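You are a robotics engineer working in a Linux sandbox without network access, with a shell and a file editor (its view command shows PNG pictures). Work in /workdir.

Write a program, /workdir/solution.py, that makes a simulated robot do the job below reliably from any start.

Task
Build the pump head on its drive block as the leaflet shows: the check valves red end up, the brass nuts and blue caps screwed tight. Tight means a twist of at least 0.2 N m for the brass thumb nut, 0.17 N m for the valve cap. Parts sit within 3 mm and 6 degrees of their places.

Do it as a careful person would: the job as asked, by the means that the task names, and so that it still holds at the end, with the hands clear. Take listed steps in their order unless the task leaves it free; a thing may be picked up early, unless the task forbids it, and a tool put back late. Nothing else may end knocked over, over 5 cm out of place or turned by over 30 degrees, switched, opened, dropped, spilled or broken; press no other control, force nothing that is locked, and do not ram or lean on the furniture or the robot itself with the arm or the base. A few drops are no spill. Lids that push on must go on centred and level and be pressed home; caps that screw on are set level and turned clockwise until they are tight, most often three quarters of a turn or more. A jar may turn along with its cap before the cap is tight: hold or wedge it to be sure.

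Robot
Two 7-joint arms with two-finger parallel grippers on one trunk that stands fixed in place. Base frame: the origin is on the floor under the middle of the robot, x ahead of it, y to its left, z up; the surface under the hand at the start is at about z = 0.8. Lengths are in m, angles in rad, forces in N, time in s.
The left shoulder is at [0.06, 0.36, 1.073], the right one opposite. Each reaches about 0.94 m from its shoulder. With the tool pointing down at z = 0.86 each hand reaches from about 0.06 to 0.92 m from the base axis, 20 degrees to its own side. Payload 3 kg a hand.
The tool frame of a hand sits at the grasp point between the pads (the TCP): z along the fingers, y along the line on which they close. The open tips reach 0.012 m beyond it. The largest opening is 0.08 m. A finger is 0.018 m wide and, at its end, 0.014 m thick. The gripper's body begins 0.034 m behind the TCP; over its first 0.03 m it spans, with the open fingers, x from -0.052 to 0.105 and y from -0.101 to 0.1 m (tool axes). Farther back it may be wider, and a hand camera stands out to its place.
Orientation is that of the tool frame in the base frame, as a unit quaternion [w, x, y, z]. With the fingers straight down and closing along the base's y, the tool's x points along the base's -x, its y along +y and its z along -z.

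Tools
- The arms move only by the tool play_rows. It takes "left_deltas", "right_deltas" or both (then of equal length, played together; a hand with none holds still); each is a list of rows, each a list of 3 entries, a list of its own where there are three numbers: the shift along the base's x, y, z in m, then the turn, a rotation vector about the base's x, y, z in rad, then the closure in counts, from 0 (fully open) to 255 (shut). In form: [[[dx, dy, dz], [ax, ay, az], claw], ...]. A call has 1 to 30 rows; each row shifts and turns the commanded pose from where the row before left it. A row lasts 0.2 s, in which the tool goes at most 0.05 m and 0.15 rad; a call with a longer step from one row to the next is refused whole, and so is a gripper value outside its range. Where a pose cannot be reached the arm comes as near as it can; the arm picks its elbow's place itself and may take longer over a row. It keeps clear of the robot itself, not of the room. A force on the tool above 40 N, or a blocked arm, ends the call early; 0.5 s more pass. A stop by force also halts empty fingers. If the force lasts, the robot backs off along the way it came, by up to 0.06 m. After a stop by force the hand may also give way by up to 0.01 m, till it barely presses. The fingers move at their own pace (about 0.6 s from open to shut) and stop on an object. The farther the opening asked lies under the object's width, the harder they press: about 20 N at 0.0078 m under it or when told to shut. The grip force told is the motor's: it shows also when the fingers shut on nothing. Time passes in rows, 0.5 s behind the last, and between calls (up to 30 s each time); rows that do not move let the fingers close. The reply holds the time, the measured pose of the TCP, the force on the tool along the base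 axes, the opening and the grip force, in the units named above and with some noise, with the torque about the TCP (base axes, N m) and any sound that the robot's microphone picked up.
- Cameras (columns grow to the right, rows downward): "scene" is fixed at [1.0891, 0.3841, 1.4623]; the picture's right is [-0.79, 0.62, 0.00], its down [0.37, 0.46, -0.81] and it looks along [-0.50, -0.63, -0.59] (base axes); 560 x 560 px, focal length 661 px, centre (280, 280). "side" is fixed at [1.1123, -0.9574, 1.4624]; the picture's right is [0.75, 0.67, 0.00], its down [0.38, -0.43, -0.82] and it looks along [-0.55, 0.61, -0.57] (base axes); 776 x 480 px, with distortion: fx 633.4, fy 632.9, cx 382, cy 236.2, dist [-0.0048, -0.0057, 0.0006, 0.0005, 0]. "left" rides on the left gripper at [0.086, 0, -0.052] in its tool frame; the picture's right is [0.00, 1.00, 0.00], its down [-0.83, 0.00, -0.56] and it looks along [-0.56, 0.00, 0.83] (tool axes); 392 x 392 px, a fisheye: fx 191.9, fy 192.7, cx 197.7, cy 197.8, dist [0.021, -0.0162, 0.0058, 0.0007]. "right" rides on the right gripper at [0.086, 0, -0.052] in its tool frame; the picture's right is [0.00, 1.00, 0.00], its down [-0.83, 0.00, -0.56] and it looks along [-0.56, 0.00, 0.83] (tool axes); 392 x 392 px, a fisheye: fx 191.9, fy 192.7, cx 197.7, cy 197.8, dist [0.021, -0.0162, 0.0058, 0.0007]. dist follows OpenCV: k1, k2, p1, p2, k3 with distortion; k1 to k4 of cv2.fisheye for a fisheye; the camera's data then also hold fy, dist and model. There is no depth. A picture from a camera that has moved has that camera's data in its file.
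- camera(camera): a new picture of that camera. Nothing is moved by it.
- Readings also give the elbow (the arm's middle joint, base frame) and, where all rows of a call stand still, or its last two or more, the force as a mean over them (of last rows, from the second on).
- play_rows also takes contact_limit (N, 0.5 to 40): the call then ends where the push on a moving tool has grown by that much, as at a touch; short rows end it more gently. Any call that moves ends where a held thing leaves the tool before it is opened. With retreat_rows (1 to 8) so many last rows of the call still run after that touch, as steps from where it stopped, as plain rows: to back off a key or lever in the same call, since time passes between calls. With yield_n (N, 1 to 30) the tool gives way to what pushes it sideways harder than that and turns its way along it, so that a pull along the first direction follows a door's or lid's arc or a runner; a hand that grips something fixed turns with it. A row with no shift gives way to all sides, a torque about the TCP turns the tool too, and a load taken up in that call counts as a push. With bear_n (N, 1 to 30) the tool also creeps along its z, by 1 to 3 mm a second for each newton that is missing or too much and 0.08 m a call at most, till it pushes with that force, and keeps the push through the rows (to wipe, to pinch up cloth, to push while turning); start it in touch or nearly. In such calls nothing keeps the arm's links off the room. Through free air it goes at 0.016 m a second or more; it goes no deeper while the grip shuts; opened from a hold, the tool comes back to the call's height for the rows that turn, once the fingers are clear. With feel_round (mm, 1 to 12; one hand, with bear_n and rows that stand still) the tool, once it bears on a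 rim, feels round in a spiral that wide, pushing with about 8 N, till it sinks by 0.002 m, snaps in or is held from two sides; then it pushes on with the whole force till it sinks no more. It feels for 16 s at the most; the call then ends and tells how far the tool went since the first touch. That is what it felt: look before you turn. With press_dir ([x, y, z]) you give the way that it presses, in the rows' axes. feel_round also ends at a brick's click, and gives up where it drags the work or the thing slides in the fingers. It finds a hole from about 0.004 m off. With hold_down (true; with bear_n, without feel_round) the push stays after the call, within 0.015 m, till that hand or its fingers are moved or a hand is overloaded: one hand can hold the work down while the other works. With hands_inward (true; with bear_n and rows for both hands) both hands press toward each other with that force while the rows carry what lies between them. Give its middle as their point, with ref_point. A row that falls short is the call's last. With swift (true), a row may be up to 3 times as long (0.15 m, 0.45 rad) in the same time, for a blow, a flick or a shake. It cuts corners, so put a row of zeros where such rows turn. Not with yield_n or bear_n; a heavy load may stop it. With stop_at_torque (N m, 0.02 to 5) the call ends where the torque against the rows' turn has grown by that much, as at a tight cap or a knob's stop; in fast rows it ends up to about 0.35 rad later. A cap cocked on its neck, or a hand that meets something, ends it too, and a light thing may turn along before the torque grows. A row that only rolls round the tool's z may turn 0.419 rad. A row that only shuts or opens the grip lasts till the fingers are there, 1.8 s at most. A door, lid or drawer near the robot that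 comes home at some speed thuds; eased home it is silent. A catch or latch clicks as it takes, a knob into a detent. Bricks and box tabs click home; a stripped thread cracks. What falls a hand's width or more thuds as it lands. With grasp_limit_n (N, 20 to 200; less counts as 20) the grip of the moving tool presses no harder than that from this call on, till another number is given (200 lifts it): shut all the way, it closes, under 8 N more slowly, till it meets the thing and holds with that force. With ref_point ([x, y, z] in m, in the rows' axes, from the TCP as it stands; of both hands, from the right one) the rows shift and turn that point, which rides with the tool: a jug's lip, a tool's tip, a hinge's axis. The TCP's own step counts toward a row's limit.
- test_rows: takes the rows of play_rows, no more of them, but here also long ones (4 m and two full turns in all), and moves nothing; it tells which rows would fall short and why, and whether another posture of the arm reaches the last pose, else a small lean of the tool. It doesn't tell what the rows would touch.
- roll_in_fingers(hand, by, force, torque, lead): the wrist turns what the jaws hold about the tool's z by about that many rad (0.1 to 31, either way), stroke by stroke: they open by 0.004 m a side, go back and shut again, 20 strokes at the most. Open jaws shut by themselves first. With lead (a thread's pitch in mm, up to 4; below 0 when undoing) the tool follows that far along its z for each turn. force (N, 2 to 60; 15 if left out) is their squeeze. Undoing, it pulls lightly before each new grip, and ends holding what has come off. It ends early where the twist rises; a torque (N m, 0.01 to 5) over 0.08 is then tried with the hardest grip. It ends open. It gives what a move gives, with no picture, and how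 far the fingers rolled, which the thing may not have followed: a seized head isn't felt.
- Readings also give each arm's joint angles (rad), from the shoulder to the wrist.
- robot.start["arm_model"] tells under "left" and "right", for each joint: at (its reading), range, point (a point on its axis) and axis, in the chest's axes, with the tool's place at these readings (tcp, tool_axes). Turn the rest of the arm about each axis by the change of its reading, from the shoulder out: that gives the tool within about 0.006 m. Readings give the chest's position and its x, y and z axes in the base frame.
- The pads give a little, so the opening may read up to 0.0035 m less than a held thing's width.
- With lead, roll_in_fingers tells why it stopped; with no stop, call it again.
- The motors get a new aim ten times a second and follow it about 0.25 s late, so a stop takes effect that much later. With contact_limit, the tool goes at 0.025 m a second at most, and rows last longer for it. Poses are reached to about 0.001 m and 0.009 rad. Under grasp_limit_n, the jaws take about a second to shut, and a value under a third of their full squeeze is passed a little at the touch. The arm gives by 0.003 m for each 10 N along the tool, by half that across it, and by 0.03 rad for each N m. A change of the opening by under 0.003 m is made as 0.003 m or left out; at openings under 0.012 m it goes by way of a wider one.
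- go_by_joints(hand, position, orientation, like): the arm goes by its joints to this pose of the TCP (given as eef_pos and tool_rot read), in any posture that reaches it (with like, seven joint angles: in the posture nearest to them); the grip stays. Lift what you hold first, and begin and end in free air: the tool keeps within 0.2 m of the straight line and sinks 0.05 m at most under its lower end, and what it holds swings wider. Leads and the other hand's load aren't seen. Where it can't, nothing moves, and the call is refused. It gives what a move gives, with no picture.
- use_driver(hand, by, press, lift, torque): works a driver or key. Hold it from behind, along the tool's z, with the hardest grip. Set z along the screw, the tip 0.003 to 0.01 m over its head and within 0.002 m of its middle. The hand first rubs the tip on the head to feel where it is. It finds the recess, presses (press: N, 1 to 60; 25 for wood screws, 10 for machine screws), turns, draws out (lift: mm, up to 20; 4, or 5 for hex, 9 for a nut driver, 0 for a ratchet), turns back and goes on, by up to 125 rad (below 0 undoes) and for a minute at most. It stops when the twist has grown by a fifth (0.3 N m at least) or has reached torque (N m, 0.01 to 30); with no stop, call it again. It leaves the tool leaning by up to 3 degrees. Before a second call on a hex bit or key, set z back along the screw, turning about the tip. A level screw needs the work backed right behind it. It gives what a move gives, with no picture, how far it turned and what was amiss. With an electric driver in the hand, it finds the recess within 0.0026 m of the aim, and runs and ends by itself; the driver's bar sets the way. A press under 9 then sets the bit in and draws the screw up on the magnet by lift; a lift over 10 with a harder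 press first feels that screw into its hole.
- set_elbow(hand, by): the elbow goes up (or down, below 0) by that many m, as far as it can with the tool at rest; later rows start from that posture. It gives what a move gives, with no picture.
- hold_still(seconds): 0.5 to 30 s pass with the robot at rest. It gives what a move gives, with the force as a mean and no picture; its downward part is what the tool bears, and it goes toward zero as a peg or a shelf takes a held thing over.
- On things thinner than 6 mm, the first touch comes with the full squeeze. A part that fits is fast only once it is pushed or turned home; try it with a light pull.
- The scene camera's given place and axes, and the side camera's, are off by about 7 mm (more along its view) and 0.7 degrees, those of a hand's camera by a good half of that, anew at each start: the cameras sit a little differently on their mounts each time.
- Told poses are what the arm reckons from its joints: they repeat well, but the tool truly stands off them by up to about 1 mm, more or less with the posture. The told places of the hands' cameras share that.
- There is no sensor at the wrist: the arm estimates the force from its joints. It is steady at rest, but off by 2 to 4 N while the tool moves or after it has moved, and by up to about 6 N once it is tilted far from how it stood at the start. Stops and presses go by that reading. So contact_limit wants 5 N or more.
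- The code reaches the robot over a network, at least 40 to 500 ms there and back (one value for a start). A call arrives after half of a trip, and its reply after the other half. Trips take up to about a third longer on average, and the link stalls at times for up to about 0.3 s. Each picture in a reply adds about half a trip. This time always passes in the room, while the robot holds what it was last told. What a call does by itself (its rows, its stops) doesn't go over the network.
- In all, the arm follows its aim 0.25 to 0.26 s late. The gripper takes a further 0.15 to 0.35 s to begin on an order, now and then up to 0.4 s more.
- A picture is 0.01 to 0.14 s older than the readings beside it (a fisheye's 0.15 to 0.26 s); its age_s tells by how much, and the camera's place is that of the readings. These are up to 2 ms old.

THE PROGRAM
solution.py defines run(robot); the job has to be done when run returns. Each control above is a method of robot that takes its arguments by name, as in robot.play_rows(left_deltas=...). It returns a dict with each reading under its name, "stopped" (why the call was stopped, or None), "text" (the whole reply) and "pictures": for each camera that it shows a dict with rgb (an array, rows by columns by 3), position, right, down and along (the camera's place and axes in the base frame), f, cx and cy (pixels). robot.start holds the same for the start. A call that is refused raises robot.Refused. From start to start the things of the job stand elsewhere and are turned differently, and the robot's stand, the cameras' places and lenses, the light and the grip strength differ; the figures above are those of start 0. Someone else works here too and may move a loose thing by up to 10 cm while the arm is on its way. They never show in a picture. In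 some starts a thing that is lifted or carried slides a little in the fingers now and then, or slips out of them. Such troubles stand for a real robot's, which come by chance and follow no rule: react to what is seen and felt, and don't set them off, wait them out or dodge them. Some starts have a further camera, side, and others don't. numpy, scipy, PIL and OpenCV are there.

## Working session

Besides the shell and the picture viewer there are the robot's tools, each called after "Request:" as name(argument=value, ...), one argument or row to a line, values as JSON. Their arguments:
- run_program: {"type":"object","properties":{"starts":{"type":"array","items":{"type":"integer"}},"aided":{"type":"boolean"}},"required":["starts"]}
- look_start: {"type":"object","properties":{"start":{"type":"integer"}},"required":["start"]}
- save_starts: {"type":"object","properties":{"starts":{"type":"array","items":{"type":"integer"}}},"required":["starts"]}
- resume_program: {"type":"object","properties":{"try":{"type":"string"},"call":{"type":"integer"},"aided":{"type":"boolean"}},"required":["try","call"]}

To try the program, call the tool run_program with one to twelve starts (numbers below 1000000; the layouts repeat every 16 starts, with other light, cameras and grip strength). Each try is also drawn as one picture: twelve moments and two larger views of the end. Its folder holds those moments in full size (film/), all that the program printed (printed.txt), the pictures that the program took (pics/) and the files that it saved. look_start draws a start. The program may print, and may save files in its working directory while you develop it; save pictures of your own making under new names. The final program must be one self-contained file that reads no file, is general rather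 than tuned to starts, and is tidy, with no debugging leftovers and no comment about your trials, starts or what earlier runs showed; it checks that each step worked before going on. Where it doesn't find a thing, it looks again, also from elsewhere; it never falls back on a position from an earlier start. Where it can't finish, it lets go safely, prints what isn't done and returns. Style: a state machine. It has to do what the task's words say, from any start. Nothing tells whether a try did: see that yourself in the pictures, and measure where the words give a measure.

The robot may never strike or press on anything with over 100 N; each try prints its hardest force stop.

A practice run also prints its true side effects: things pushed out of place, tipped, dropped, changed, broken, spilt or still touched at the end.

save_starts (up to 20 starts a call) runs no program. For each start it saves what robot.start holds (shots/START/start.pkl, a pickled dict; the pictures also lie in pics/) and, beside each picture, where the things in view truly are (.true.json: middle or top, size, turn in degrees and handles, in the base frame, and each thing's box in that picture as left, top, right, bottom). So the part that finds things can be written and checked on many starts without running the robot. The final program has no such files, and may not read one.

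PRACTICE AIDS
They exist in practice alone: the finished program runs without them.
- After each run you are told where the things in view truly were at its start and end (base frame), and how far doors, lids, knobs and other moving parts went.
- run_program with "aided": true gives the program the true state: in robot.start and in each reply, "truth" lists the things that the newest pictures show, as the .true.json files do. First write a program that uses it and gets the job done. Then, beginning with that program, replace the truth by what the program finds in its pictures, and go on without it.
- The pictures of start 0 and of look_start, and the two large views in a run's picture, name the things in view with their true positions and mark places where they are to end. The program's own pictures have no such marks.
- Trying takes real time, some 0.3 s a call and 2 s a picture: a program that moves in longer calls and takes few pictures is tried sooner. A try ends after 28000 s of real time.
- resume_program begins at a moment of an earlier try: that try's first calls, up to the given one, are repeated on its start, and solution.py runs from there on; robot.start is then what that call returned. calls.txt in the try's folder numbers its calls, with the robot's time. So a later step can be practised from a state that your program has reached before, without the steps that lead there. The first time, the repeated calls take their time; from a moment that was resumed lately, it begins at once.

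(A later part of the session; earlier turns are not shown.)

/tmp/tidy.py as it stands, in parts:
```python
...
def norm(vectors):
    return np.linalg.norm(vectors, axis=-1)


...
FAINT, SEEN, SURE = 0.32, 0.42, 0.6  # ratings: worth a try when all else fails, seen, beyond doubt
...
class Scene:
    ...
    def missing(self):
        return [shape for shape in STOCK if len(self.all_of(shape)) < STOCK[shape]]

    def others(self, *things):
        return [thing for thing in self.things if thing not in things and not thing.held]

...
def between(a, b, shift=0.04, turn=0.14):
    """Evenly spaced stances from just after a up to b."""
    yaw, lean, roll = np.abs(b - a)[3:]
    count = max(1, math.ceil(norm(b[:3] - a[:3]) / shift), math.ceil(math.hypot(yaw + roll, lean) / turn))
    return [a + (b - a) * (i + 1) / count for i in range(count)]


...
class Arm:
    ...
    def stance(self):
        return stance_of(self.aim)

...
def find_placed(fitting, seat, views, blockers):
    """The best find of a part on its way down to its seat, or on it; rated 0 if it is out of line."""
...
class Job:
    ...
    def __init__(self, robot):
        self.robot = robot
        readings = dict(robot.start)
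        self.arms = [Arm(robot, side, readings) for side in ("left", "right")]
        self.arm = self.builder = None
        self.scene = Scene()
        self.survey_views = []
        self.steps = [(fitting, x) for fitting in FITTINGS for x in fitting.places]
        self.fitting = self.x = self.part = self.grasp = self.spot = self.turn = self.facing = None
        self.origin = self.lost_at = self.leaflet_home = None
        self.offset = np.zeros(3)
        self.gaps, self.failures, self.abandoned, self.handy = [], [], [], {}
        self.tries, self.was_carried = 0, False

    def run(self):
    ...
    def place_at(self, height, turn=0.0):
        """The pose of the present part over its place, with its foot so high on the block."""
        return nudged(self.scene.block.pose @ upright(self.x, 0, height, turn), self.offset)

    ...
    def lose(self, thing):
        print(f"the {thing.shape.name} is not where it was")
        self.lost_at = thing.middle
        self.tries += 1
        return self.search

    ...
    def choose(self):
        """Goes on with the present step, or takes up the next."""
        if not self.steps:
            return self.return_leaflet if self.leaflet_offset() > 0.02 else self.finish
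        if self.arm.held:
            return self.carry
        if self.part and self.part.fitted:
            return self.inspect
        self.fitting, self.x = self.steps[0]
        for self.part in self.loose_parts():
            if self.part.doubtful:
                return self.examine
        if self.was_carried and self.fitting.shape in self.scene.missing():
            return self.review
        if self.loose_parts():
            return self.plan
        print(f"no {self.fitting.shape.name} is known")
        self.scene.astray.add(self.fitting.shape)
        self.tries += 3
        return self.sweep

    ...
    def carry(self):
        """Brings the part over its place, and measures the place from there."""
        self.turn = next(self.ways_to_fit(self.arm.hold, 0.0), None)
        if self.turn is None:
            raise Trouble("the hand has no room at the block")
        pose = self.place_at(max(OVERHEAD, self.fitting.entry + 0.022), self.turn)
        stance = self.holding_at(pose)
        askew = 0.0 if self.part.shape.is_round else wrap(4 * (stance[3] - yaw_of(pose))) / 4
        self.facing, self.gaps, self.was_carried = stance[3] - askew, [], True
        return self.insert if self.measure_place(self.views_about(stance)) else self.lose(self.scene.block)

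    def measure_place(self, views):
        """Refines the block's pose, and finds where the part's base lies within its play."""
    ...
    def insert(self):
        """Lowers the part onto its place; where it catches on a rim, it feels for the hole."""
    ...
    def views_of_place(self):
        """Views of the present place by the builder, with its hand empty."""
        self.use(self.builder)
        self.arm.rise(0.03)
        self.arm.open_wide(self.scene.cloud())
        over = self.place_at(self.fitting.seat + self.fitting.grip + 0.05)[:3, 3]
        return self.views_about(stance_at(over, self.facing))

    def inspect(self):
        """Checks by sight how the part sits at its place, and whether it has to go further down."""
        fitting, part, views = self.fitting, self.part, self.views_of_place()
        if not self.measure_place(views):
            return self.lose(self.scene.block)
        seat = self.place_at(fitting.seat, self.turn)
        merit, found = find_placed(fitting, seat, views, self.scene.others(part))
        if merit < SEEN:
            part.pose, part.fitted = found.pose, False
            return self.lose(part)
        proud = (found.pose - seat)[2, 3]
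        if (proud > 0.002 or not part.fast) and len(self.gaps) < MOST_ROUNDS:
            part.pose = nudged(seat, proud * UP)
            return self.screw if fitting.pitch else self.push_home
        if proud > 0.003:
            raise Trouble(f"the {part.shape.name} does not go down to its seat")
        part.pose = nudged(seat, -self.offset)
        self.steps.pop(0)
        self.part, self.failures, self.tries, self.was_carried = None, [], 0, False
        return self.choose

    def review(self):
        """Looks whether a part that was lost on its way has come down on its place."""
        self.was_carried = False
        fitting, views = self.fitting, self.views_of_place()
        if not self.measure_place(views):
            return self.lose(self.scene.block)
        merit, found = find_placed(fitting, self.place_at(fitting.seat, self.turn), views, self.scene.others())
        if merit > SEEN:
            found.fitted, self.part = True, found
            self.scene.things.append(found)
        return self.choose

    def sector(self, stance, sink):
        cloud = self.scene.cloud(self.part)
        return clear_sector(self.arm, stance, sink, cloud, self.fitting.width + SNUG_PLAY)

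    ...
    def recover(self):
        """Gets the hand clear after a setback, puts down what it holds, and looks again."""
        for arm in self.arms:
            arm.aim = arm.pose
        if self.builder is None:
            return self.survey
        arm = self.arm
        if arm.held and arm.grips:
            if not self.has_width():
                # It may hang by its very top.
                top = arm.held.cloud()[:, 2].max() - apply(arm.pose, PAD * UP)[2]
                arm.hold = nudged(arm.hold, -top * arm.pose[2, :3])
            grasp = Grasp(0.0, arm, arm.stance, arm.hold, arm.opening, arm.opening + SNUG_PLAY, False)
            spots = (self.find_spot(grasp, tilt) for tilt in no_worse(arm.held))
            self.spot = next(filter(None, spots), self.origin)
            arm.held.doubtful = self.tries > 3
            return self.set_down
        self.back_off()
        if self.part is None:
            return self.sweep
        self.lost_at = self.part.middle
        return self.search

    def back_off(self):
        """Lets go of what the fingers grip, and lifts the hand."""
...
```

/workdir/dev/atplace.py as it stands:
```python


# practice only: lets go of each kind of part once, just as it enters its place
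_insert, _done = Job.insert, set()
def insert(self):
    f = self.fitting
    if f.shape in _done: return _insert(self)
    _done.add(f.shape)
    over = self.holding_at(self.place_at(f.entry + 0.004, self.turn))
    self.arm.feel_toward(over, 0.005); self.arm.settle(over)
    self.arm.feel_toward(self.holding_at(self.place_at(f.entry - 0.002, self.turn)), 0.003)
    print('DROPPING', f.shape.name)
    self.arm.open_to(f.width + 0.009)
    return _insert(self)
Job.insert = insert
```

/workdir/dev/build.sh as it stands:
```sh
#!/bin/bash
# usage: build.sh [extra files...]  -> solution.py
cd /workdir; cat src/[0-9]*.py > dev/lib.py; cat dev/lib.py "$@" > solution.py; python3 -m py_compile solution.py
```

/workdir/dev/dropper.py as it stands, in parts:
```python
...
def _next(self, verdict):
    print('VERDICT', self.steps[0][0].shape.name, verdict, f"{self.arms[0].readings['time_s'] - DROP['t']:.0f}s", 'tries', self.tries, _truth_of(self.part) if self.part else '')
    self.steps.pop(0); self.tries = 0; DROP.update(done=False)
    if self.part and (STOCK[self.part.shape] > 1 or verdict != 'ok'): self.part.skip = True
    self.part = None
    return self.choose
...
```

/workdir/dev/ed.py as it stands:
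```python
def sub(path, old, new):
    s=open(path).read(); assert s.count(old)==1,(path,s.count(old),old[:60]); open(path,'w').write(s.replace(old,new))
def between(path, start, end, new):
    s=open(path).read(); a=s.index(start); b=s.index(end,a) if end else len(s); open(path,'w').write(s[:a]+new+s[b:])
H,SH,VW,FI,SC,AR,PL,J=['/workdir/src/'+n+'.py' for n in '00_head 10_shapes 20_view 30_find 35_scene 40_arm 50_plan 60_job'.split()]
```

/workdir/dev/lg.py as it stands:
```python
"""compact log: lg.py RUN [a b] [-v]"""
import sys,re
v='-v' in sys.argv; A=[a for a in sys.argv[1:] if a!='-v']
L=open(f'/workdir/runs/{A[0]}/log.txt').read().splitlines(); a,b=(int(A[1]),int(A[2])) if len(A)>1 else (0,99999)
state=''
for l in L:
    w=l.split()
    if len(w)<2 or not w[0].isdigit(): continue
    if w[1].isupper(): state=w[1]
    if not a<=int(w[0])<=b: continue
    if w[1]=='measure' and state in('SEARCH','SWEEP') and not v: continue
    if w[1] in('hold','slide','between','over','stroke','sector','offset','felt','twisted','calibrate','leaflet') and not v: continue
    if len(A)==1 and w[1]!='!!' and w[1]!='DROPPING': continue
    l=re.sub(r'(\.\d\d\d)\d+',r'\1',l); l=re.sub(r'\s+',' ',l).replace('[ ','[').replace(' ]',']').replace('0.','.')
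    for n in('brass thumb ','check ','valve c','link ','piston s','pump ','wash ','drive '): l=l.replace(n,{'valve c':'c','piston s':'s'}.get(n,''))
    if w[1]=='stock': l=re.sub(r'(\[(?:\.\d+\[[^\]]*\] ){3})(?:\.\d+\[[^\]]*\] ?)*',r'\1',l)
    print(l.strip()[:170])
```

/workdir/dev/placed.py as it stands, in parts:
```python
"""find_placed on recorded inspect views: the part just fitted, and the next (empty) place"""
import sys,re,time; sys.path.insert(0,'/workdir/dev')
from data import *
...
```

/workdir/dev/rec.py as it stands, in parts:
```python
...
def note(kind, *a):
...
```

```bash
cd /workdir && export OMP_NUM_THREADS=1; timeout 100 python dev/lg.py 043_start150 115 330 | cut -c1-200; echo; timeout 100 python dev/lg.py 043_start151 120 260 | cut -c1-200; grep -n "REVIEW\|review" runs/043*/log.txt
```

```text
119 !! DROPPING piston
119 !! insert: the piston has left the fingers
119 RECOVER t233 piston@[.724 .106 .848]/105.2
120 SEARCH t235 piston@[.724 .106 .848]/105.2
131 stock piston [.52[.877 .274] .49[.876 .269] .48[.918 .203] ] <true [-.5 .4 -22.4] z.826 yaw-78 tilt0>
131 EXAMINE t251 piston@[.878 .241 .814]/-178.8
142 stock piston [.34[.7 .38] .33[.7 .38] .32[.699 .424] ] <true [-153.3 -167.3 43.8] z.826 yaw-78 tilt0>
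142 SEARCH t284 piston@[.878 .241 .814]/-178.8
152 stock piston [.74[.78 -.094] .43[.91 .201] .43[.878 .23] ] <true [-153.3 -167.3 43.8] z.826 yaw-78 tilt0>
152 EXAMINE t302 piston@[.941 .201 .822]/-9.0
162 stock piston [.53[.719 .103] .45[.651 .068] .42[.691 .088] ] <true [-186.2 -94.3 46.8] z.826 yaw-78 tilt0>
162 EXAMINE t331 piston@[.748 .118 .856]/-63.0
173 stock piston [.63[.78 -.094] .27[.68 .103] .27[.682 .106] ] <true [5.2 3.6 2.2] z.826 yaw-78 tilt0>
173 SWEEP t359 piston@[.748 .118 .856]/-63.0
207 stock piston [.40[.875 .433] .40[.881 .46] .39[.875 .461] ] <true [5.2 3.6 2.2] z.826 yaw-78 tilt0>
207 EXAMINE t418 piston@[.877 .399 .824]/-176.3
219 stock piston [.36[.7 .389] .34[.698 .424] .34[.734 .4] ] <true [-151.5 -325.7 34.2] z.826 yaw-78 tilt0>
219 SEARCH t474 piston@[.877 .399 .824]/-176.3
229 stock piston [.43[.564 -.091] .38[.879 .23] .37[.912 .203] ] <true [-151.5 -325.7 34.2] z.826 yaw-78 tilt0>
229 EXAMINE t490 piston@[.563 -.090 .8]/.0
243 stock piston [.27[.517 -.088] .21[.551 -.126] .21[.555 -.127] ] <true [215.3 -3.5 6.] z.806 yaw-90 tilt0>
243 SEARCH t534 piston@[.563 -.090 .8]/.0
253 stock piston [.40[.775 -.084] .39[.756 -.132] .39[.59 .295] ] <true [215.3 -3.5 6.] z.806 yaw-90 tilt0>
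253 EXAMINE t548 piston@[.774 -.083 .82]/-.0
266 stock piston [.30[.766 -.093] .29[.764 -.076] .28[.764 -.076] ] <true [4.1 -1.1 -14.] z.806 yaw-90 tilt0>
266 SWEEP t584 piston@[.774 -.083 .82]/-.0
301 stock piston [.37[.876 .198] .36[.877 .197] .36[.9 .299] ] <true [4.1 -1.1 -14.] z.806 yaw-90 tilt0>
301 EXAMINE t644 piston@[.871 .166 .825]/171.3
312 stock piston [.71[.779 -.096] .55[.649 .068] .41[.658 .073] ] <true [-151.8 -91.4 39.4] z.826 yaw-78 tilt0>
312 EXAMINE t692 piston@[.677 .084 .821]/-59.5
320 stock piston [.73[.779 -.092] .34[.721 .242] .32[.735 .218] ] <true [75.3 39. 37.2] z.826 yaw-78 tilt0>
320 SEARCH t713 piston@[.677 .084 .821]/-59.5
330 stock piston [.50[.809 -.137] .47[.871 .302] .45[.805 -.131] ] <true [75.3 39. 37.2] z.826 yaw-78 tilt0>
330 EXAMINE t730 piston@[.826 -.164 .826]/-147.7

124 !! DROPPING piston
124 !! insert: the piston has left the fingers
124 RECOVER t244 piston@[.702 -.256 .848]/74.5
125 SEARCH t246 piston@[.702 -.256 .848]/74.5
136 stock piston [.49[.504 -.319] .40[.557 -.023] .37[.511 -.334] ] <true [.3 .4 -22.4] z.826 yaw72 tilt0>
136 EXAMINE t258 piston@[.470 -.323 .806]/96.9
147 stock piston [.29[.533 -.311] .28[.427 -.316] .27[.533 -.311] ] <true [199.4 63.2 52.2] z.826 yaw72 tilt0>
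147 SEARCH t296 piston@[.470 -.323 .806]/96.9
157 stock piston [.41[.497 -.316] .39[.536 -.463] .39[.646 -.491] ] <true [199.4 63.2 52.2] z.826 yaw72 tilt0>
157 EXAMINE t308 piston@[.468 -.318 .835]/93.8
176 stock piston [.34[.46 -.387] .31[.465 -.379] .23[.491 -.318] ] <true [206.5 6.3 4.2] z.826 yaw72 tilt0>
176 SEARCH t370 piston@[.468 -.318 .835]/93.8
186 stock piston [.45[.54 -.374] .41[.549 -.024] .39[.512 .041] ] <true [206.5 6.3 4.2] z.826 yaw72 tilt0>
186 EXAMINE t383 piston@[.536 -.406 .811]/174.3
198 stock piston [.44[.733 -.233] .38[.662 -.271] .37[.789 -.186] ] <true [163.2 118.2 41.4] z.826 yaw72 tilt0>
198 EXAMINE t421 piston@[.760 -.214 .856]/-57.1
211 stock piston [.31[.588 -.203] .29[.589 -.194] .28[.59 -.182] ] <true [-29.8 -23.4 2.2] z.826 yaw72 tilt0>
211 SEARCH t454 piston@[.760 -.214 .856]/-57.1
221 stock piston [.56[.542 -.449] .49[.509 .021] .41[.495 .03] ] <true [-29.8 -23.4 2.2] z.826 yaw72 tilt0>
221 EXAMINE t469 piston@[.550 -.476 .837]/-164.2
232 stock piston [.31[.671 -.444] .31[.653 -.477] .29[.65 -.537] ] <true [161.5 193.4 38.4] z.826 yaw72 tilt0>
232 SEARCH t505 piston@[.550 -.476 .837]/-164.2
242 stock piston [.37[.648 -.49] .36[.637 -.095] .36[.5 -.321] ] <true [161.5 193.4 38.4] z.826 yaw72 tilt0>
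242 EXAMINE t519 piston@[.667 -.462 .834]/-35.3
255 stock piston [.32[.566 -.641] .27[.678 -.616] .26[.648 -.631] ] <true [55. 233.5 24.2] z.826 yaw72 tilt0>
255 SWEEP t556 piston@[.667 -.462 .834]/-35.3
```

```bash
cd /workdir && export OMP_NUM_THREADS=1 && cat > /tmp/e1.py <<'E'
import sys; sys.path.insert(0,'/workdir/dev')
from ed import *
sub(J,'''        if self.was_carried and self.fitting.shape in self.scene.missing():
            return self.review
''','')
sub(J,"        self.tries, self.was_carried = 0, False\n","        self.tries = 0\n")
sub(J,"self.facing, self.gaps, self.was_carried = stance[3] - askew, [], True","self.facing, self.gaps = stance[3] - askew, []")
sub(J,"self.part, self.failures, self.tries, self.was_carried = None, [], 0, False","self.part, self.turn, self.failures, self.tries = None, None, [], 0")
between(J,"    def review(self):","    def sector(self",'''    def review(self):
        """Looks whether a part that left the fingers near its place has come down on it."""
        fitting, views = self.fitting, self.views_of_place()
        if not self.measure_place(views):
            return self.lose(self.scene.block)
        merit, found = find_placed(fitting, self.place_at(fitting.seat, self.turn), views, self.scene.others())
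        note("review", merit, found)
        if merit < SEEN:
            return self.search
        found.fitted, self.part = True, found
        self.scene.things.append(found)
        return self.inspect

''')
sub(J,'''        self.back_off()
        if self.part is None:
            return self.sweep
        self.lost_at = self.part.middle
        return self.search
''','''        on_its_way = arm.held is not None and self.turn is not None
        self.back_off()
        if self.part is None:
            return self.sweep
        self.lost_at = self.part.middle
        if on_its_way and norm((self.lost_at - self.place_at(0.0)[:3, 3])[:2]) < 0.06:
            return self.review
        return self.search
''')
E
python /tmp/e1.py; dev/build.sh dev/rec.py dev/atplace.py; python dev/final.py /tmp/tidy.py
```

```text
2539 lines; long: []
unused: []
```

Request:
run_program(
  starts=[151,150],
  aided=true,
)

```text
start 151: the program ran to its end; ended at 1549 s after 900 calls; force stops 0; side effects: none; picture: runs/044_start151/film.png
truly, at the start (base frame, m): pump drive block middle [0.727, -0.25, 0.852], turned -166.0 degrees; wash plate middle [0.639, -0.625, 0.809], turned -154.0 degrees; pump head middle [0.676, -0.466, 0.821], turned 58.0 degrees; piston middle [0.543, -0.051, 0.839], turned 93.0 degrees; piston seal middle [0.609, 0.004, 0.804], turned 15.0 degrees; check valve middle [0.595, -0.101, 0.812], turned 44.0 degrees; piston middle [0.541, -0.006, 0.839], turned 93.0 degrees; piston seal middle [0.58, -0.154, 0.804], turned -80.0 degrees; check valve middle [0.906, -0.088, 0.812], turned 130.0 degrees; link capillary middle [0.751, -0.024, 0.823], turned 4.0 degrees; brass thumb nut middle [0.573, -0.194, 0.808], turned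 -108.0 degrees; valve cap middle [0.401, 0.033, 0.813], turned 47.0 degrees; brass thumb nut middle [0.748, -0.068, 0.808], turned 147.0 degrees; valve cap middle [0.632, 0.057, 0.813], turned -30.0 degrees; leaflet middle [0.44, -0.523, 0.933], turned 90.0 degrees; piston holder middle [0.539, 0.024, 0.81], turned 93.0 degrees
truly, at the end (base frame, m): pump drive block middle [0.727, -0.25, 0.852], turned -166.0 degrees; wash plate middle [0.727, -0.25, 0.859], turned -166.0 degrees; pump head middle [0.676, -0.466, 0.821], turned 58.0 degrees; piston middle [0.703, -0.256, 0.859], turned 70.0 degrees; piston seal middle [0.815, -0.232, 0.819], turned -23.0 degrees; check valve middle [0.595, -0.101, 0.812], turned 44.0 degrees; piston middle [0.751, -0.243, 0.859], turned 69.0 degrees; piston seal middle [0.703, -0.256, 0.873], turned -78.0 degrees; check valve middle [0.906, -0.088, 0.812], turned 130.0 degrees; link capillary middle [0.751, -0.024, 0.823], turned 4.0 degrees; brass thumb nut middle [0.573, -0.194, 0.808], turned -108.0 degrees; valve cap middle [0.401, 0.033, 0.813], turned 47.0 degrees; brass thumb nut middle [0.748, -0.068, 0.808], turned 147.0 degrees; valve cap middle [0.632, 0.057, 0.813], turned -30.0 degrees; leaflet middle [0.434, -0.523, 0.933], turned 89.0 degrees
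123 DROPPING piston
123 insert: the piston has left the fingers
229 DROPPING wash plate
229 insert: the wash plate has left the fingers
290 DROPPING piston seal
290 insert: the piston seal has left the fingers
342 carry: the piston seal has left the fingers
391 drag: the piston seal cannot be drawn into the open
403 drag: the piston seal cannot be drawn into the open
415 drag: the piston seal cannot be drawn into the open
426 drag: the piston seal cannot be drawn into the open
437 drag: the piston seal cannot be drawn into the open
448 drag: the piston seal cannot be drawn into the open
459 drag: the piston seal cannot be drawn into the open
470 drag: the piston seal cannot be drawn into the open
481 drag: the piston seal cannot be drawn into the open
492 drag: the piston seal cannot be drawn into the open
503 drag: the piston seal cannot be drawn into the open
514 drag: the piston seal cannot be drawn into the open
525 drag: the piston seal cannot be drawn into the open
536 drag: the piston seal cannot be drawn into the open
547 drag: the piston seal cannot be drawn into the open
558 drag: the piston seal cannot be drawn into the open
569 drag: the piston seal cannot be drawn into the open
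580 drag: the piston seal cannot be drawn into the open
591 drag: the piston seal cannot be drawn into the open
602 drag: the piston seal cannot be drawn into the open
613 drag: the piston seal cannot be drawn into the open
624 drag: the piston seal cannot be drawn into the open
635 drag: the piston seal cannot be drawn into the open
663 not done: a piston seal is not fitted; a pump head is not fitted; a brass thumb nut is not fitted; a brass thumb nut is not fitted; a check valve is not fitted; a check valve is not fitted; a valve cap is not fitted; a valve cap is not fitted; a link capillary is not fitted

start 150: the program ran to its end; ended at 2209 s after 1697 calls; force stops 0; side effects: none; picture: runs/044_start150/film.png
truly, at the start (base frame, m): pump drive block middle [0.724, 0.131, 0.852], turned -90.0 degrees; wash plate middle [0.763, 0.415, 0.809], turned 8.0 degrees; pump head middle [0.596, 0.345, 0.821], turned -115.0 degrees; piston middle [0.779, -0.049, 0.839], turned -90.0 degrees; piston seal middle [0.565, -0.164, 0.804], turned -60.0 degrees; check valve middle [0.58, 0.094, 0.812], turned 138.0 degrees; piston middle [0.779, -0.094, 0.839], turned -90.0 degrees; piston seal middle [0.859, -0.193, 0.804], turned -153.0 degrees; check valve middle [0.633, -0.269, 0.812], turned -57.0 degrees; link capillary middle [0.531, -0.091, 0.823], turned 158.0 degrees; brass thumb nut middle [0.448, 0.083, 0.808], turned 107.0 degrees; valve cap middle [0.816, 0.046, 0.813], turned 86.0 degrees; brass thumb nut middle [0.513, 0.136, 0.808], turned 174.0 degrees; valve cap middle [0.531, 0.046, 0.813], turned 118.0 degrees; check valve holder middle [0.7, -0.06, 0.807], turned -90.0 degrees; piston holder middle [0.779, -0.124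, 0.81], turned -90.0 degrees
truly, at the end (base frame, m): pump drive block middle [0.723, 0.132, 0.852], turned -90.0 degrees; wash plate middle [0.723, 0.132, 0.859], turned -90.0 degrees; pump head middle [0.723, 0.132, 0.889], turned -90.0 degrees; piston middle [0.723, 0.107, 0.859], turned -78.0 degrees; piston seal middle [0.723, 0.107, 0.872], turned -33.0 degrees; check valve middle [0.723, 0.107, 0.908], turned 153.0 degrees; piston middle [0.724, 0.157, 0.859], turned -59.0 degrees; piston seal middle [0.723, 0.157, 0.872], turned -109.0 degrees; check valve middle [0.723, 0.157, 0.908], turned -27.0 degrees; link capillary middle [0.723, 0.132, 0.945], turned -90.0 degrees; brass thumb nut middle [0.724, 0.2, 0.904], turned 83.0 degrees; valve cap middle [0.723, 0.157, 0.917], turned 164.0 degrees; brass thumb nut middle [0.723, 0.064, 0.904], turned 151.0 degrees; valve cap middle [0.723, 0.107, 0.917], turned 108.0 degrees
118 DROPPING piston
118 insert: the piston has left the fingers
241 DROPPING wash plate
241 insert: the wash plate has left the fingers
306 DROPPING piston seal
306 insert: the piston seal has left the fingers
431 DROPPING pump head
431 insert: the pump head has left the fingers
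497 DROPPING brass thumb nut
497 insert: the brass thumb nut has left the fingers
928 DROPPING check valve
928 insert: the check valve has left the fingers
1052 DROPPING valve cap
1052 insert: the valve cap has left the fingers
1207 the valve cap is not where it was
1402 DROPPING link capillary
1402 insert: the link capillary has left the fingers
1442 done: all parts are seated, and the nuts and caps took their twist
```

```bash
cd /workdir && export OMP_NUM_THREADS=1; timeout 100 python dev/lg.py 044_start151 330 420 | cut -c1-200; timeout 300 python dev/replan.py 044_start151 391; sed -n 120,224p src/10_shapes.py; timeout 100 python dev/lg.py 044_start150 1190 1260 | cut -c1-200;
```

```text
333 measure seal [.1 .4 .1] merit .78 [#99 #100 #101] <true [.5 .4 -.5] z.8 yaw15 tilt0>
333 PICK t511 seal@[.608 .003 .8]/.0
342 CARRY t522 seal@[.608 .003 .824]/-.1
342 !! carry: the seal has left the fingers
342 RECOVER t526 seal@[.814 -.212 .929]/-15.6
343 SEARCH t528 seal@[.814 -.212 .929]/-15.6
354 stock seal [.61[.815 -.232] .41[.815 -.233] .40[.815 -.233] ] <true [.1 -19.5 -115.2] z.815 yaw-23 tilt0>
354 EXAMINE t541 seal@[.814 -.232 .815]/.0
365 stock seal [.47[.815 -.232] .45[.814 -.232] .45[.815 -.232] ] <true [.4 .5 -.4] z.815 yaw-23 tilt0>
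365 PLAN t569 seal@[.814 -.232 .815]/-.0
365 MOVE_LEAFLET t569 seal@[.814 -.232 .815]/-.0
371 views [#113 #114 #115] <true [.3 .4 -.4] z.815 yaw-23 tilt0>
376 pinch [.469 -.321 .916 .290 -1.028 -1.317] .003 [.500 1.100 2.200] <true [.3 .4 -.4] z.815 yaw-23 tilt0>
377 slid .003 [-1.800 2.700 .100] <true [.3 .4 -.4] z.815 yaw-23 tilt0>
391 views [#116 #117 #118] <true [.3 .4 -.4] z.815 yaw-23 tilt0>
391 PLAN t665 seal@[.814 -.232 .815]/-.0
391 DRAG t665 seal@[.814 -.232 .815]/-.0
391 !! drag: the seal cannot be drawn into the open
391 RECOVER t665 seal@[.814 -.232 .815]/-.0
392 SEARCH t688 seal@[.814 -.232 .815]/-.0
403 PLAN t703 seal@[.814 -.232 .815]/-.0
403 DRAG t703 seal@[.814 -.232 .815]/-.0
403 !! drag: the seal cannot be drawn into the open
403 RECOVER t703 seal@[.814 -.232 .815]/-.0
404 SEARCH t726 seal@[.814 -.232 .815]/-.0
415 PLAN t739 seal@[.814 -.232 .815]/-.0
415 DRAG t739 seal@[.814 -.232 .815]/-.0
415 !! drag: the seal cannot be drawn into the open
415 RECOVER t739 seal@[.814 -.232 .815]/-.0
416 SEARCH t763 seal@[.814 -.232 .815]/-.0
[ 0.815 -0.232  0.819] 1.4901161193847656e-08 False
left 0.003 432 reach 0 free 0 layable [0] []
left 0.0008 4320 reach 0 free 0 layable [0] []
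left 0.0015 2592 reach 0 free 0 layable [0] []
right 0.003 432 reach 233 free 0 layable [0] []
right 0.0008 4320 reach 2483 free 0 layable [0] []
right 0.0015 2592 reach 1488 free 0 layable [0] []
move_leaflet 22.806684970855713
        self.name, self.solids, self.holes = name, list(solids), list(holes)
        self.colour, self.is_round, self.tilts = colour, is_round, (0.0, *tilts)
        self.painted = self.solids if painted is None else [self.solids[i] for i in painted]
        clouds = [apply(solid.place, solid.cloud()) for solid in self.solids]
        self.cloud = np.vstack(clouds)
        self.core = np.vstack([share * thinned(cloud, 25) + (1 - share) * cloud.mean(0)
                               for cloud in clouds for share in (0.2, 0.7)])
        self.low, self.high = self.cloud.min(0), self.cloud.max(0)
        self.middle = (self.low + self.high) / 2
        self.radius = norm(self.cloud - self.middle).max()
        self.height = self.high[2]

    def hides(self, points, eye, grown, solids=None):
        hidden = np.zeros(len(points), bool)
        for solid in self.solids if solids is None else solids:
            into = inverse(solid.place)
            hidden |= solid.hides(apply(into, points), apply(into, eye), grown)
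        return hidden

    def outline(self, eye):
        """Edge points seen from `eye`, their tangents and normals, and which rim a hole."""
        found, from_above = [], unit(eye - self.middle)[2] > 0.4
        for piece in self.solids + self.holes:
            turn = piece.place[:3, :3].T
            for points, along, out in piece.outline(apply(inverse(piece.place), eye), from_above):
                found.append((apply(piece.place, points), along @ turn, out @ turn,
                              np.full(len(points), piece.dark)))
        columns = [np.concatenate(column) for column in zip(*found)]
        shown = ~self.hides(columns[0], eye, -0.0003)
        return [column[shown] for column in columns]

    def laid(self, tilt, pitch=0.0):
        """The pose at a tilt, with its middle over the origin and its lowest point at no height."""
        pose = frame(turn=(0, pitch, 0)) @ frame(turn=(tilt, 0, 0))
        return nudged(pose, -np.append(apply(pose, self.middle)[:2], apply(pose, self.cloud)[:, 2].min()))

    def leanings(self):
        """The rarer poses in which it may come to rest: against another thing, or on its end."""
        offsets = [(by, 0.0) for by in (-0.6, -0.3, 0.3, 0.6)]
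        if not self.is_round:
            offsets += list(itertools.product((-0.3, 0.0, 0.3), (-0.3, -0.14, 0.14, 0.3)))
        poses = [self.laid(tilt + by, pitch) for tilt in self.tilts for by, pitch in offsets
                 if 0 <= tilt + by <= math.pi]
        return poses + [self.laid(LYING, LYING)] * isinstance(self.solids[0], Box)


BORE_X, STUD_X = 0.025, 0.068
LYING, OVERTURNED = math.pi / 2, math.pi
BLOCK = Shape(
    "drive block",
    [Box(0.2, 0.11, 0, 0.012, "top", crown=0.003), Box(0.16, 0.046, 0.012, 0.05, "top")]
    + [Rod(s * STUD_X, 0.0029, 0.05, 0.105, "side") for s in BOTH],
    [Hole(s * BORE_X, 0.0077, 0.05) for s in BOTH], "green", [0])
PISTON = Shape(
    "piston",
    [Rod(0, 0.0068, 0, 0.036, "top side", "foot"), Rod(0, 0.0025, 0.036, 0.066, "top side")],
    colour="cream", painted=[1], is_round=True, tilts=(LYING,))
PLATE = Shape(
    "wash plate", [Box(0.156, 0.032, 0, 0.018, "top", "foot side")],
    [Hole(s * x, *mouth) for s in BOTH for x, *mouth in (
        (STUD_X, 0.0034, 0.018), (BORE_X, 0.003, 0.018), (STUD_X, 0.0034, 0, -1), (BORE_X, 0.0075, 0, -1))],
    "tan", tilts=(LYING, OVERTURNED))
SEAL = Shape(
    "piston seal", [Rod(0, 0.0069, 0, 0.0088, "top foot side")],
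    [Hole(0, 0.0028, 0.0088), Hole(0, 0.0028, 0, -1)], "orange", is_round=True, tilts=(LYING,))
HEAD = Shape(
    "pump head",
    [Box(0.156, 0.032, 0, 0.028, "top", "foot side")]
    + [Rod(s * BORE_X, 0.0079, 0.028, 0.042, "top side") for s in BOTH],
    [Hole(s * x, *mouth) for s in BOTH for x, *mouth in (
        (STUD_X, 0.0034, 0.028), (BORE_X, 0.0053, 0.0417), (BORE_X, 0.008, 0, -1))],
    tilts=(LYING, OVERTURNED))
NUT = Shape(
    "brass thumb nut",
    [Rod(0, 0.0128, 0.005, 0.017, "top side", "foot"), Rod(0, 0.008, 0, 0.005, "", "foot side")],
    [Hole(0, 0.0033, 0.017), Hole(0, 0.0033, 0, -1)], "brass",
    is_round=True, tilts=(0.8, LYING, OVERTURNED))
VALVE = Shape(
    "check valve",
    [Rod(0, 0.0049, 0.016, 0.024, "top foot side"), Rod(0, 0.0049, 0, 0.016, "side", "foot")],
    colour="red", painted=[0], is_round=True, tilts=(LYING, OVERTURNED))
CAP = Shape(
    "valve cap", [Rod(0, 0.0113, 0, 0.026, "top foot side")],
    [Hole(0, 0.0031, 0.0255), Hole(0, 0.009, 0, -1)], "blue", is_round=True, tilts=(LYING, OVERTURNED))
LINK = Shape(
    "link capillary",
    [Rod(s * BORE_X, 0.0065, 0.0088, 0.0243, "top foot side") for s in BOTH]
    + [Rod(s * BORE_X, 0.0027, 0, 0.0088, "", "foot side") for s in BOTH]
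    + [Rod(s * BORE_X, 0.0015, 0.0243, 0.04, "", "side") for s in BOTH]
    + [Rod(0, 0.0015, -0.019, 0.019, "side", turn=(0, math.pi / 2, 0), z=0.0452)],
    colour="tan", painted=[0, 1], tilts=(LYING,))
PISTON_HOLDER = Shape(
    "piston holder", [Box(0.189, 0.04, 0, 0.02, "top")],
    [Hole(x, 0.0033, 0.02) for x in (0.025, 0.075)], "white")
VALVE_HOLDER = Shape(
    "valve holder", [Box(0.075, 0.036, 0, 0.015, "top")],
    [Hole(s * 0.02, 0.0056, 0.015) for s in BOTH], "white")
LEAFLET = Shape(
    "leaflet",
    [Box(0.42, 0.298, -0.002, 0, "top", "", frame((0, -0.0215, 0.1345), (math.pi / 3, 0, 0)), 0.008),
     Box(0.42, 0.19, 0, 0.003, "top", pitch=0.01),
     Box(0.26, 0.08, 0, 0.15, place=frame((0, 0.04, 0)), pitch=0.01)],
    colour="white", painted=[0])


1191 INSPECT t1821 cap@[.723 .107 .904]/14.8
1199 measure block [-.4 -.1 -.9] merit .71 [#221 #222 #223] <true [-.7 -.2 .4] z.8 yaw-90 tilt0>
1199 seated .794 [.000 . .000] [#221 #222 #223] <true [-. -. -.2] z.904 yaw108 tilt0>
1199 PLAN t1831 cap@[.817 .045 .8]/.0
1199 APPROACH t1831 cap@[.817 .045 .8]/.0 left [.816 .045 .824 .262 .2 .] spot (array([.6 , .02, .8]), .0, array([.6 , .02, .82, .26, .2 , .]))
1207 measure cap [4.2 1.1 -.] merit .02 [#224 #225 #226] <true [-11.4 78.2 .] z.8 yaw85 tilt0>
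1207 !! the cap is not where it was
1207 SEARCH t1846 cap@[.817 .045 .8]/.0
1217 stock cap [.77[.811 .126] .62[.811 .126] .45[.811 .128] ] <true [-7.1 79.2 -.] z.8 yaw85 tilt0>
1217 EXAMINE t1860 cap@[.810 .125 .8]/.0
1225 stock cap [.74[.811 .125] .60[.811 .125] .51[.704 .087] ] <true [-.9 -.6 -.] z.8 yaw85 tilt0>
1225 PLAN t1884 cap@[.810 .125 .8]/-.0
1225 APPROACH t1884 cap@[.810 .125 .8]/-.0 left [.811 .125 .824 .262 . .] spot None
1234 measure cap [-.1 .1 .3] merit .76 [#236 #237 #238] <true [-.6 -.3 -.3] z.8 yaw85 tilt0>
1234 PICK t1904 cap@[.810 .125 .8]/-.0
1243 CARRY t1916 cap@[.810 .125 .824]/.1
1250 measure block [.3 -.8 -.2] merit .73 [#241 #242 #243] <true [-.5 -.1 -.3] z.8 yaw-90 tilt0>
1250 INSERT t1927 cap@[.723 .157 .942]/104.2
1257 insert .108 -.100 <true [-.1 -.2 -.7] z.908 yaw-167 tilt0>
1257 LET_GO t1936 cap@[.723 .157 .908]/104.7
1259 INSPECT t1939 cap@[.723 .157 .908]/104.6
```

```bash
cd /workdir && mkdir -p old/v44 && cp src/* old/v44/ && dev/build.sh dev/rec.py
```

```text
(no output)
```

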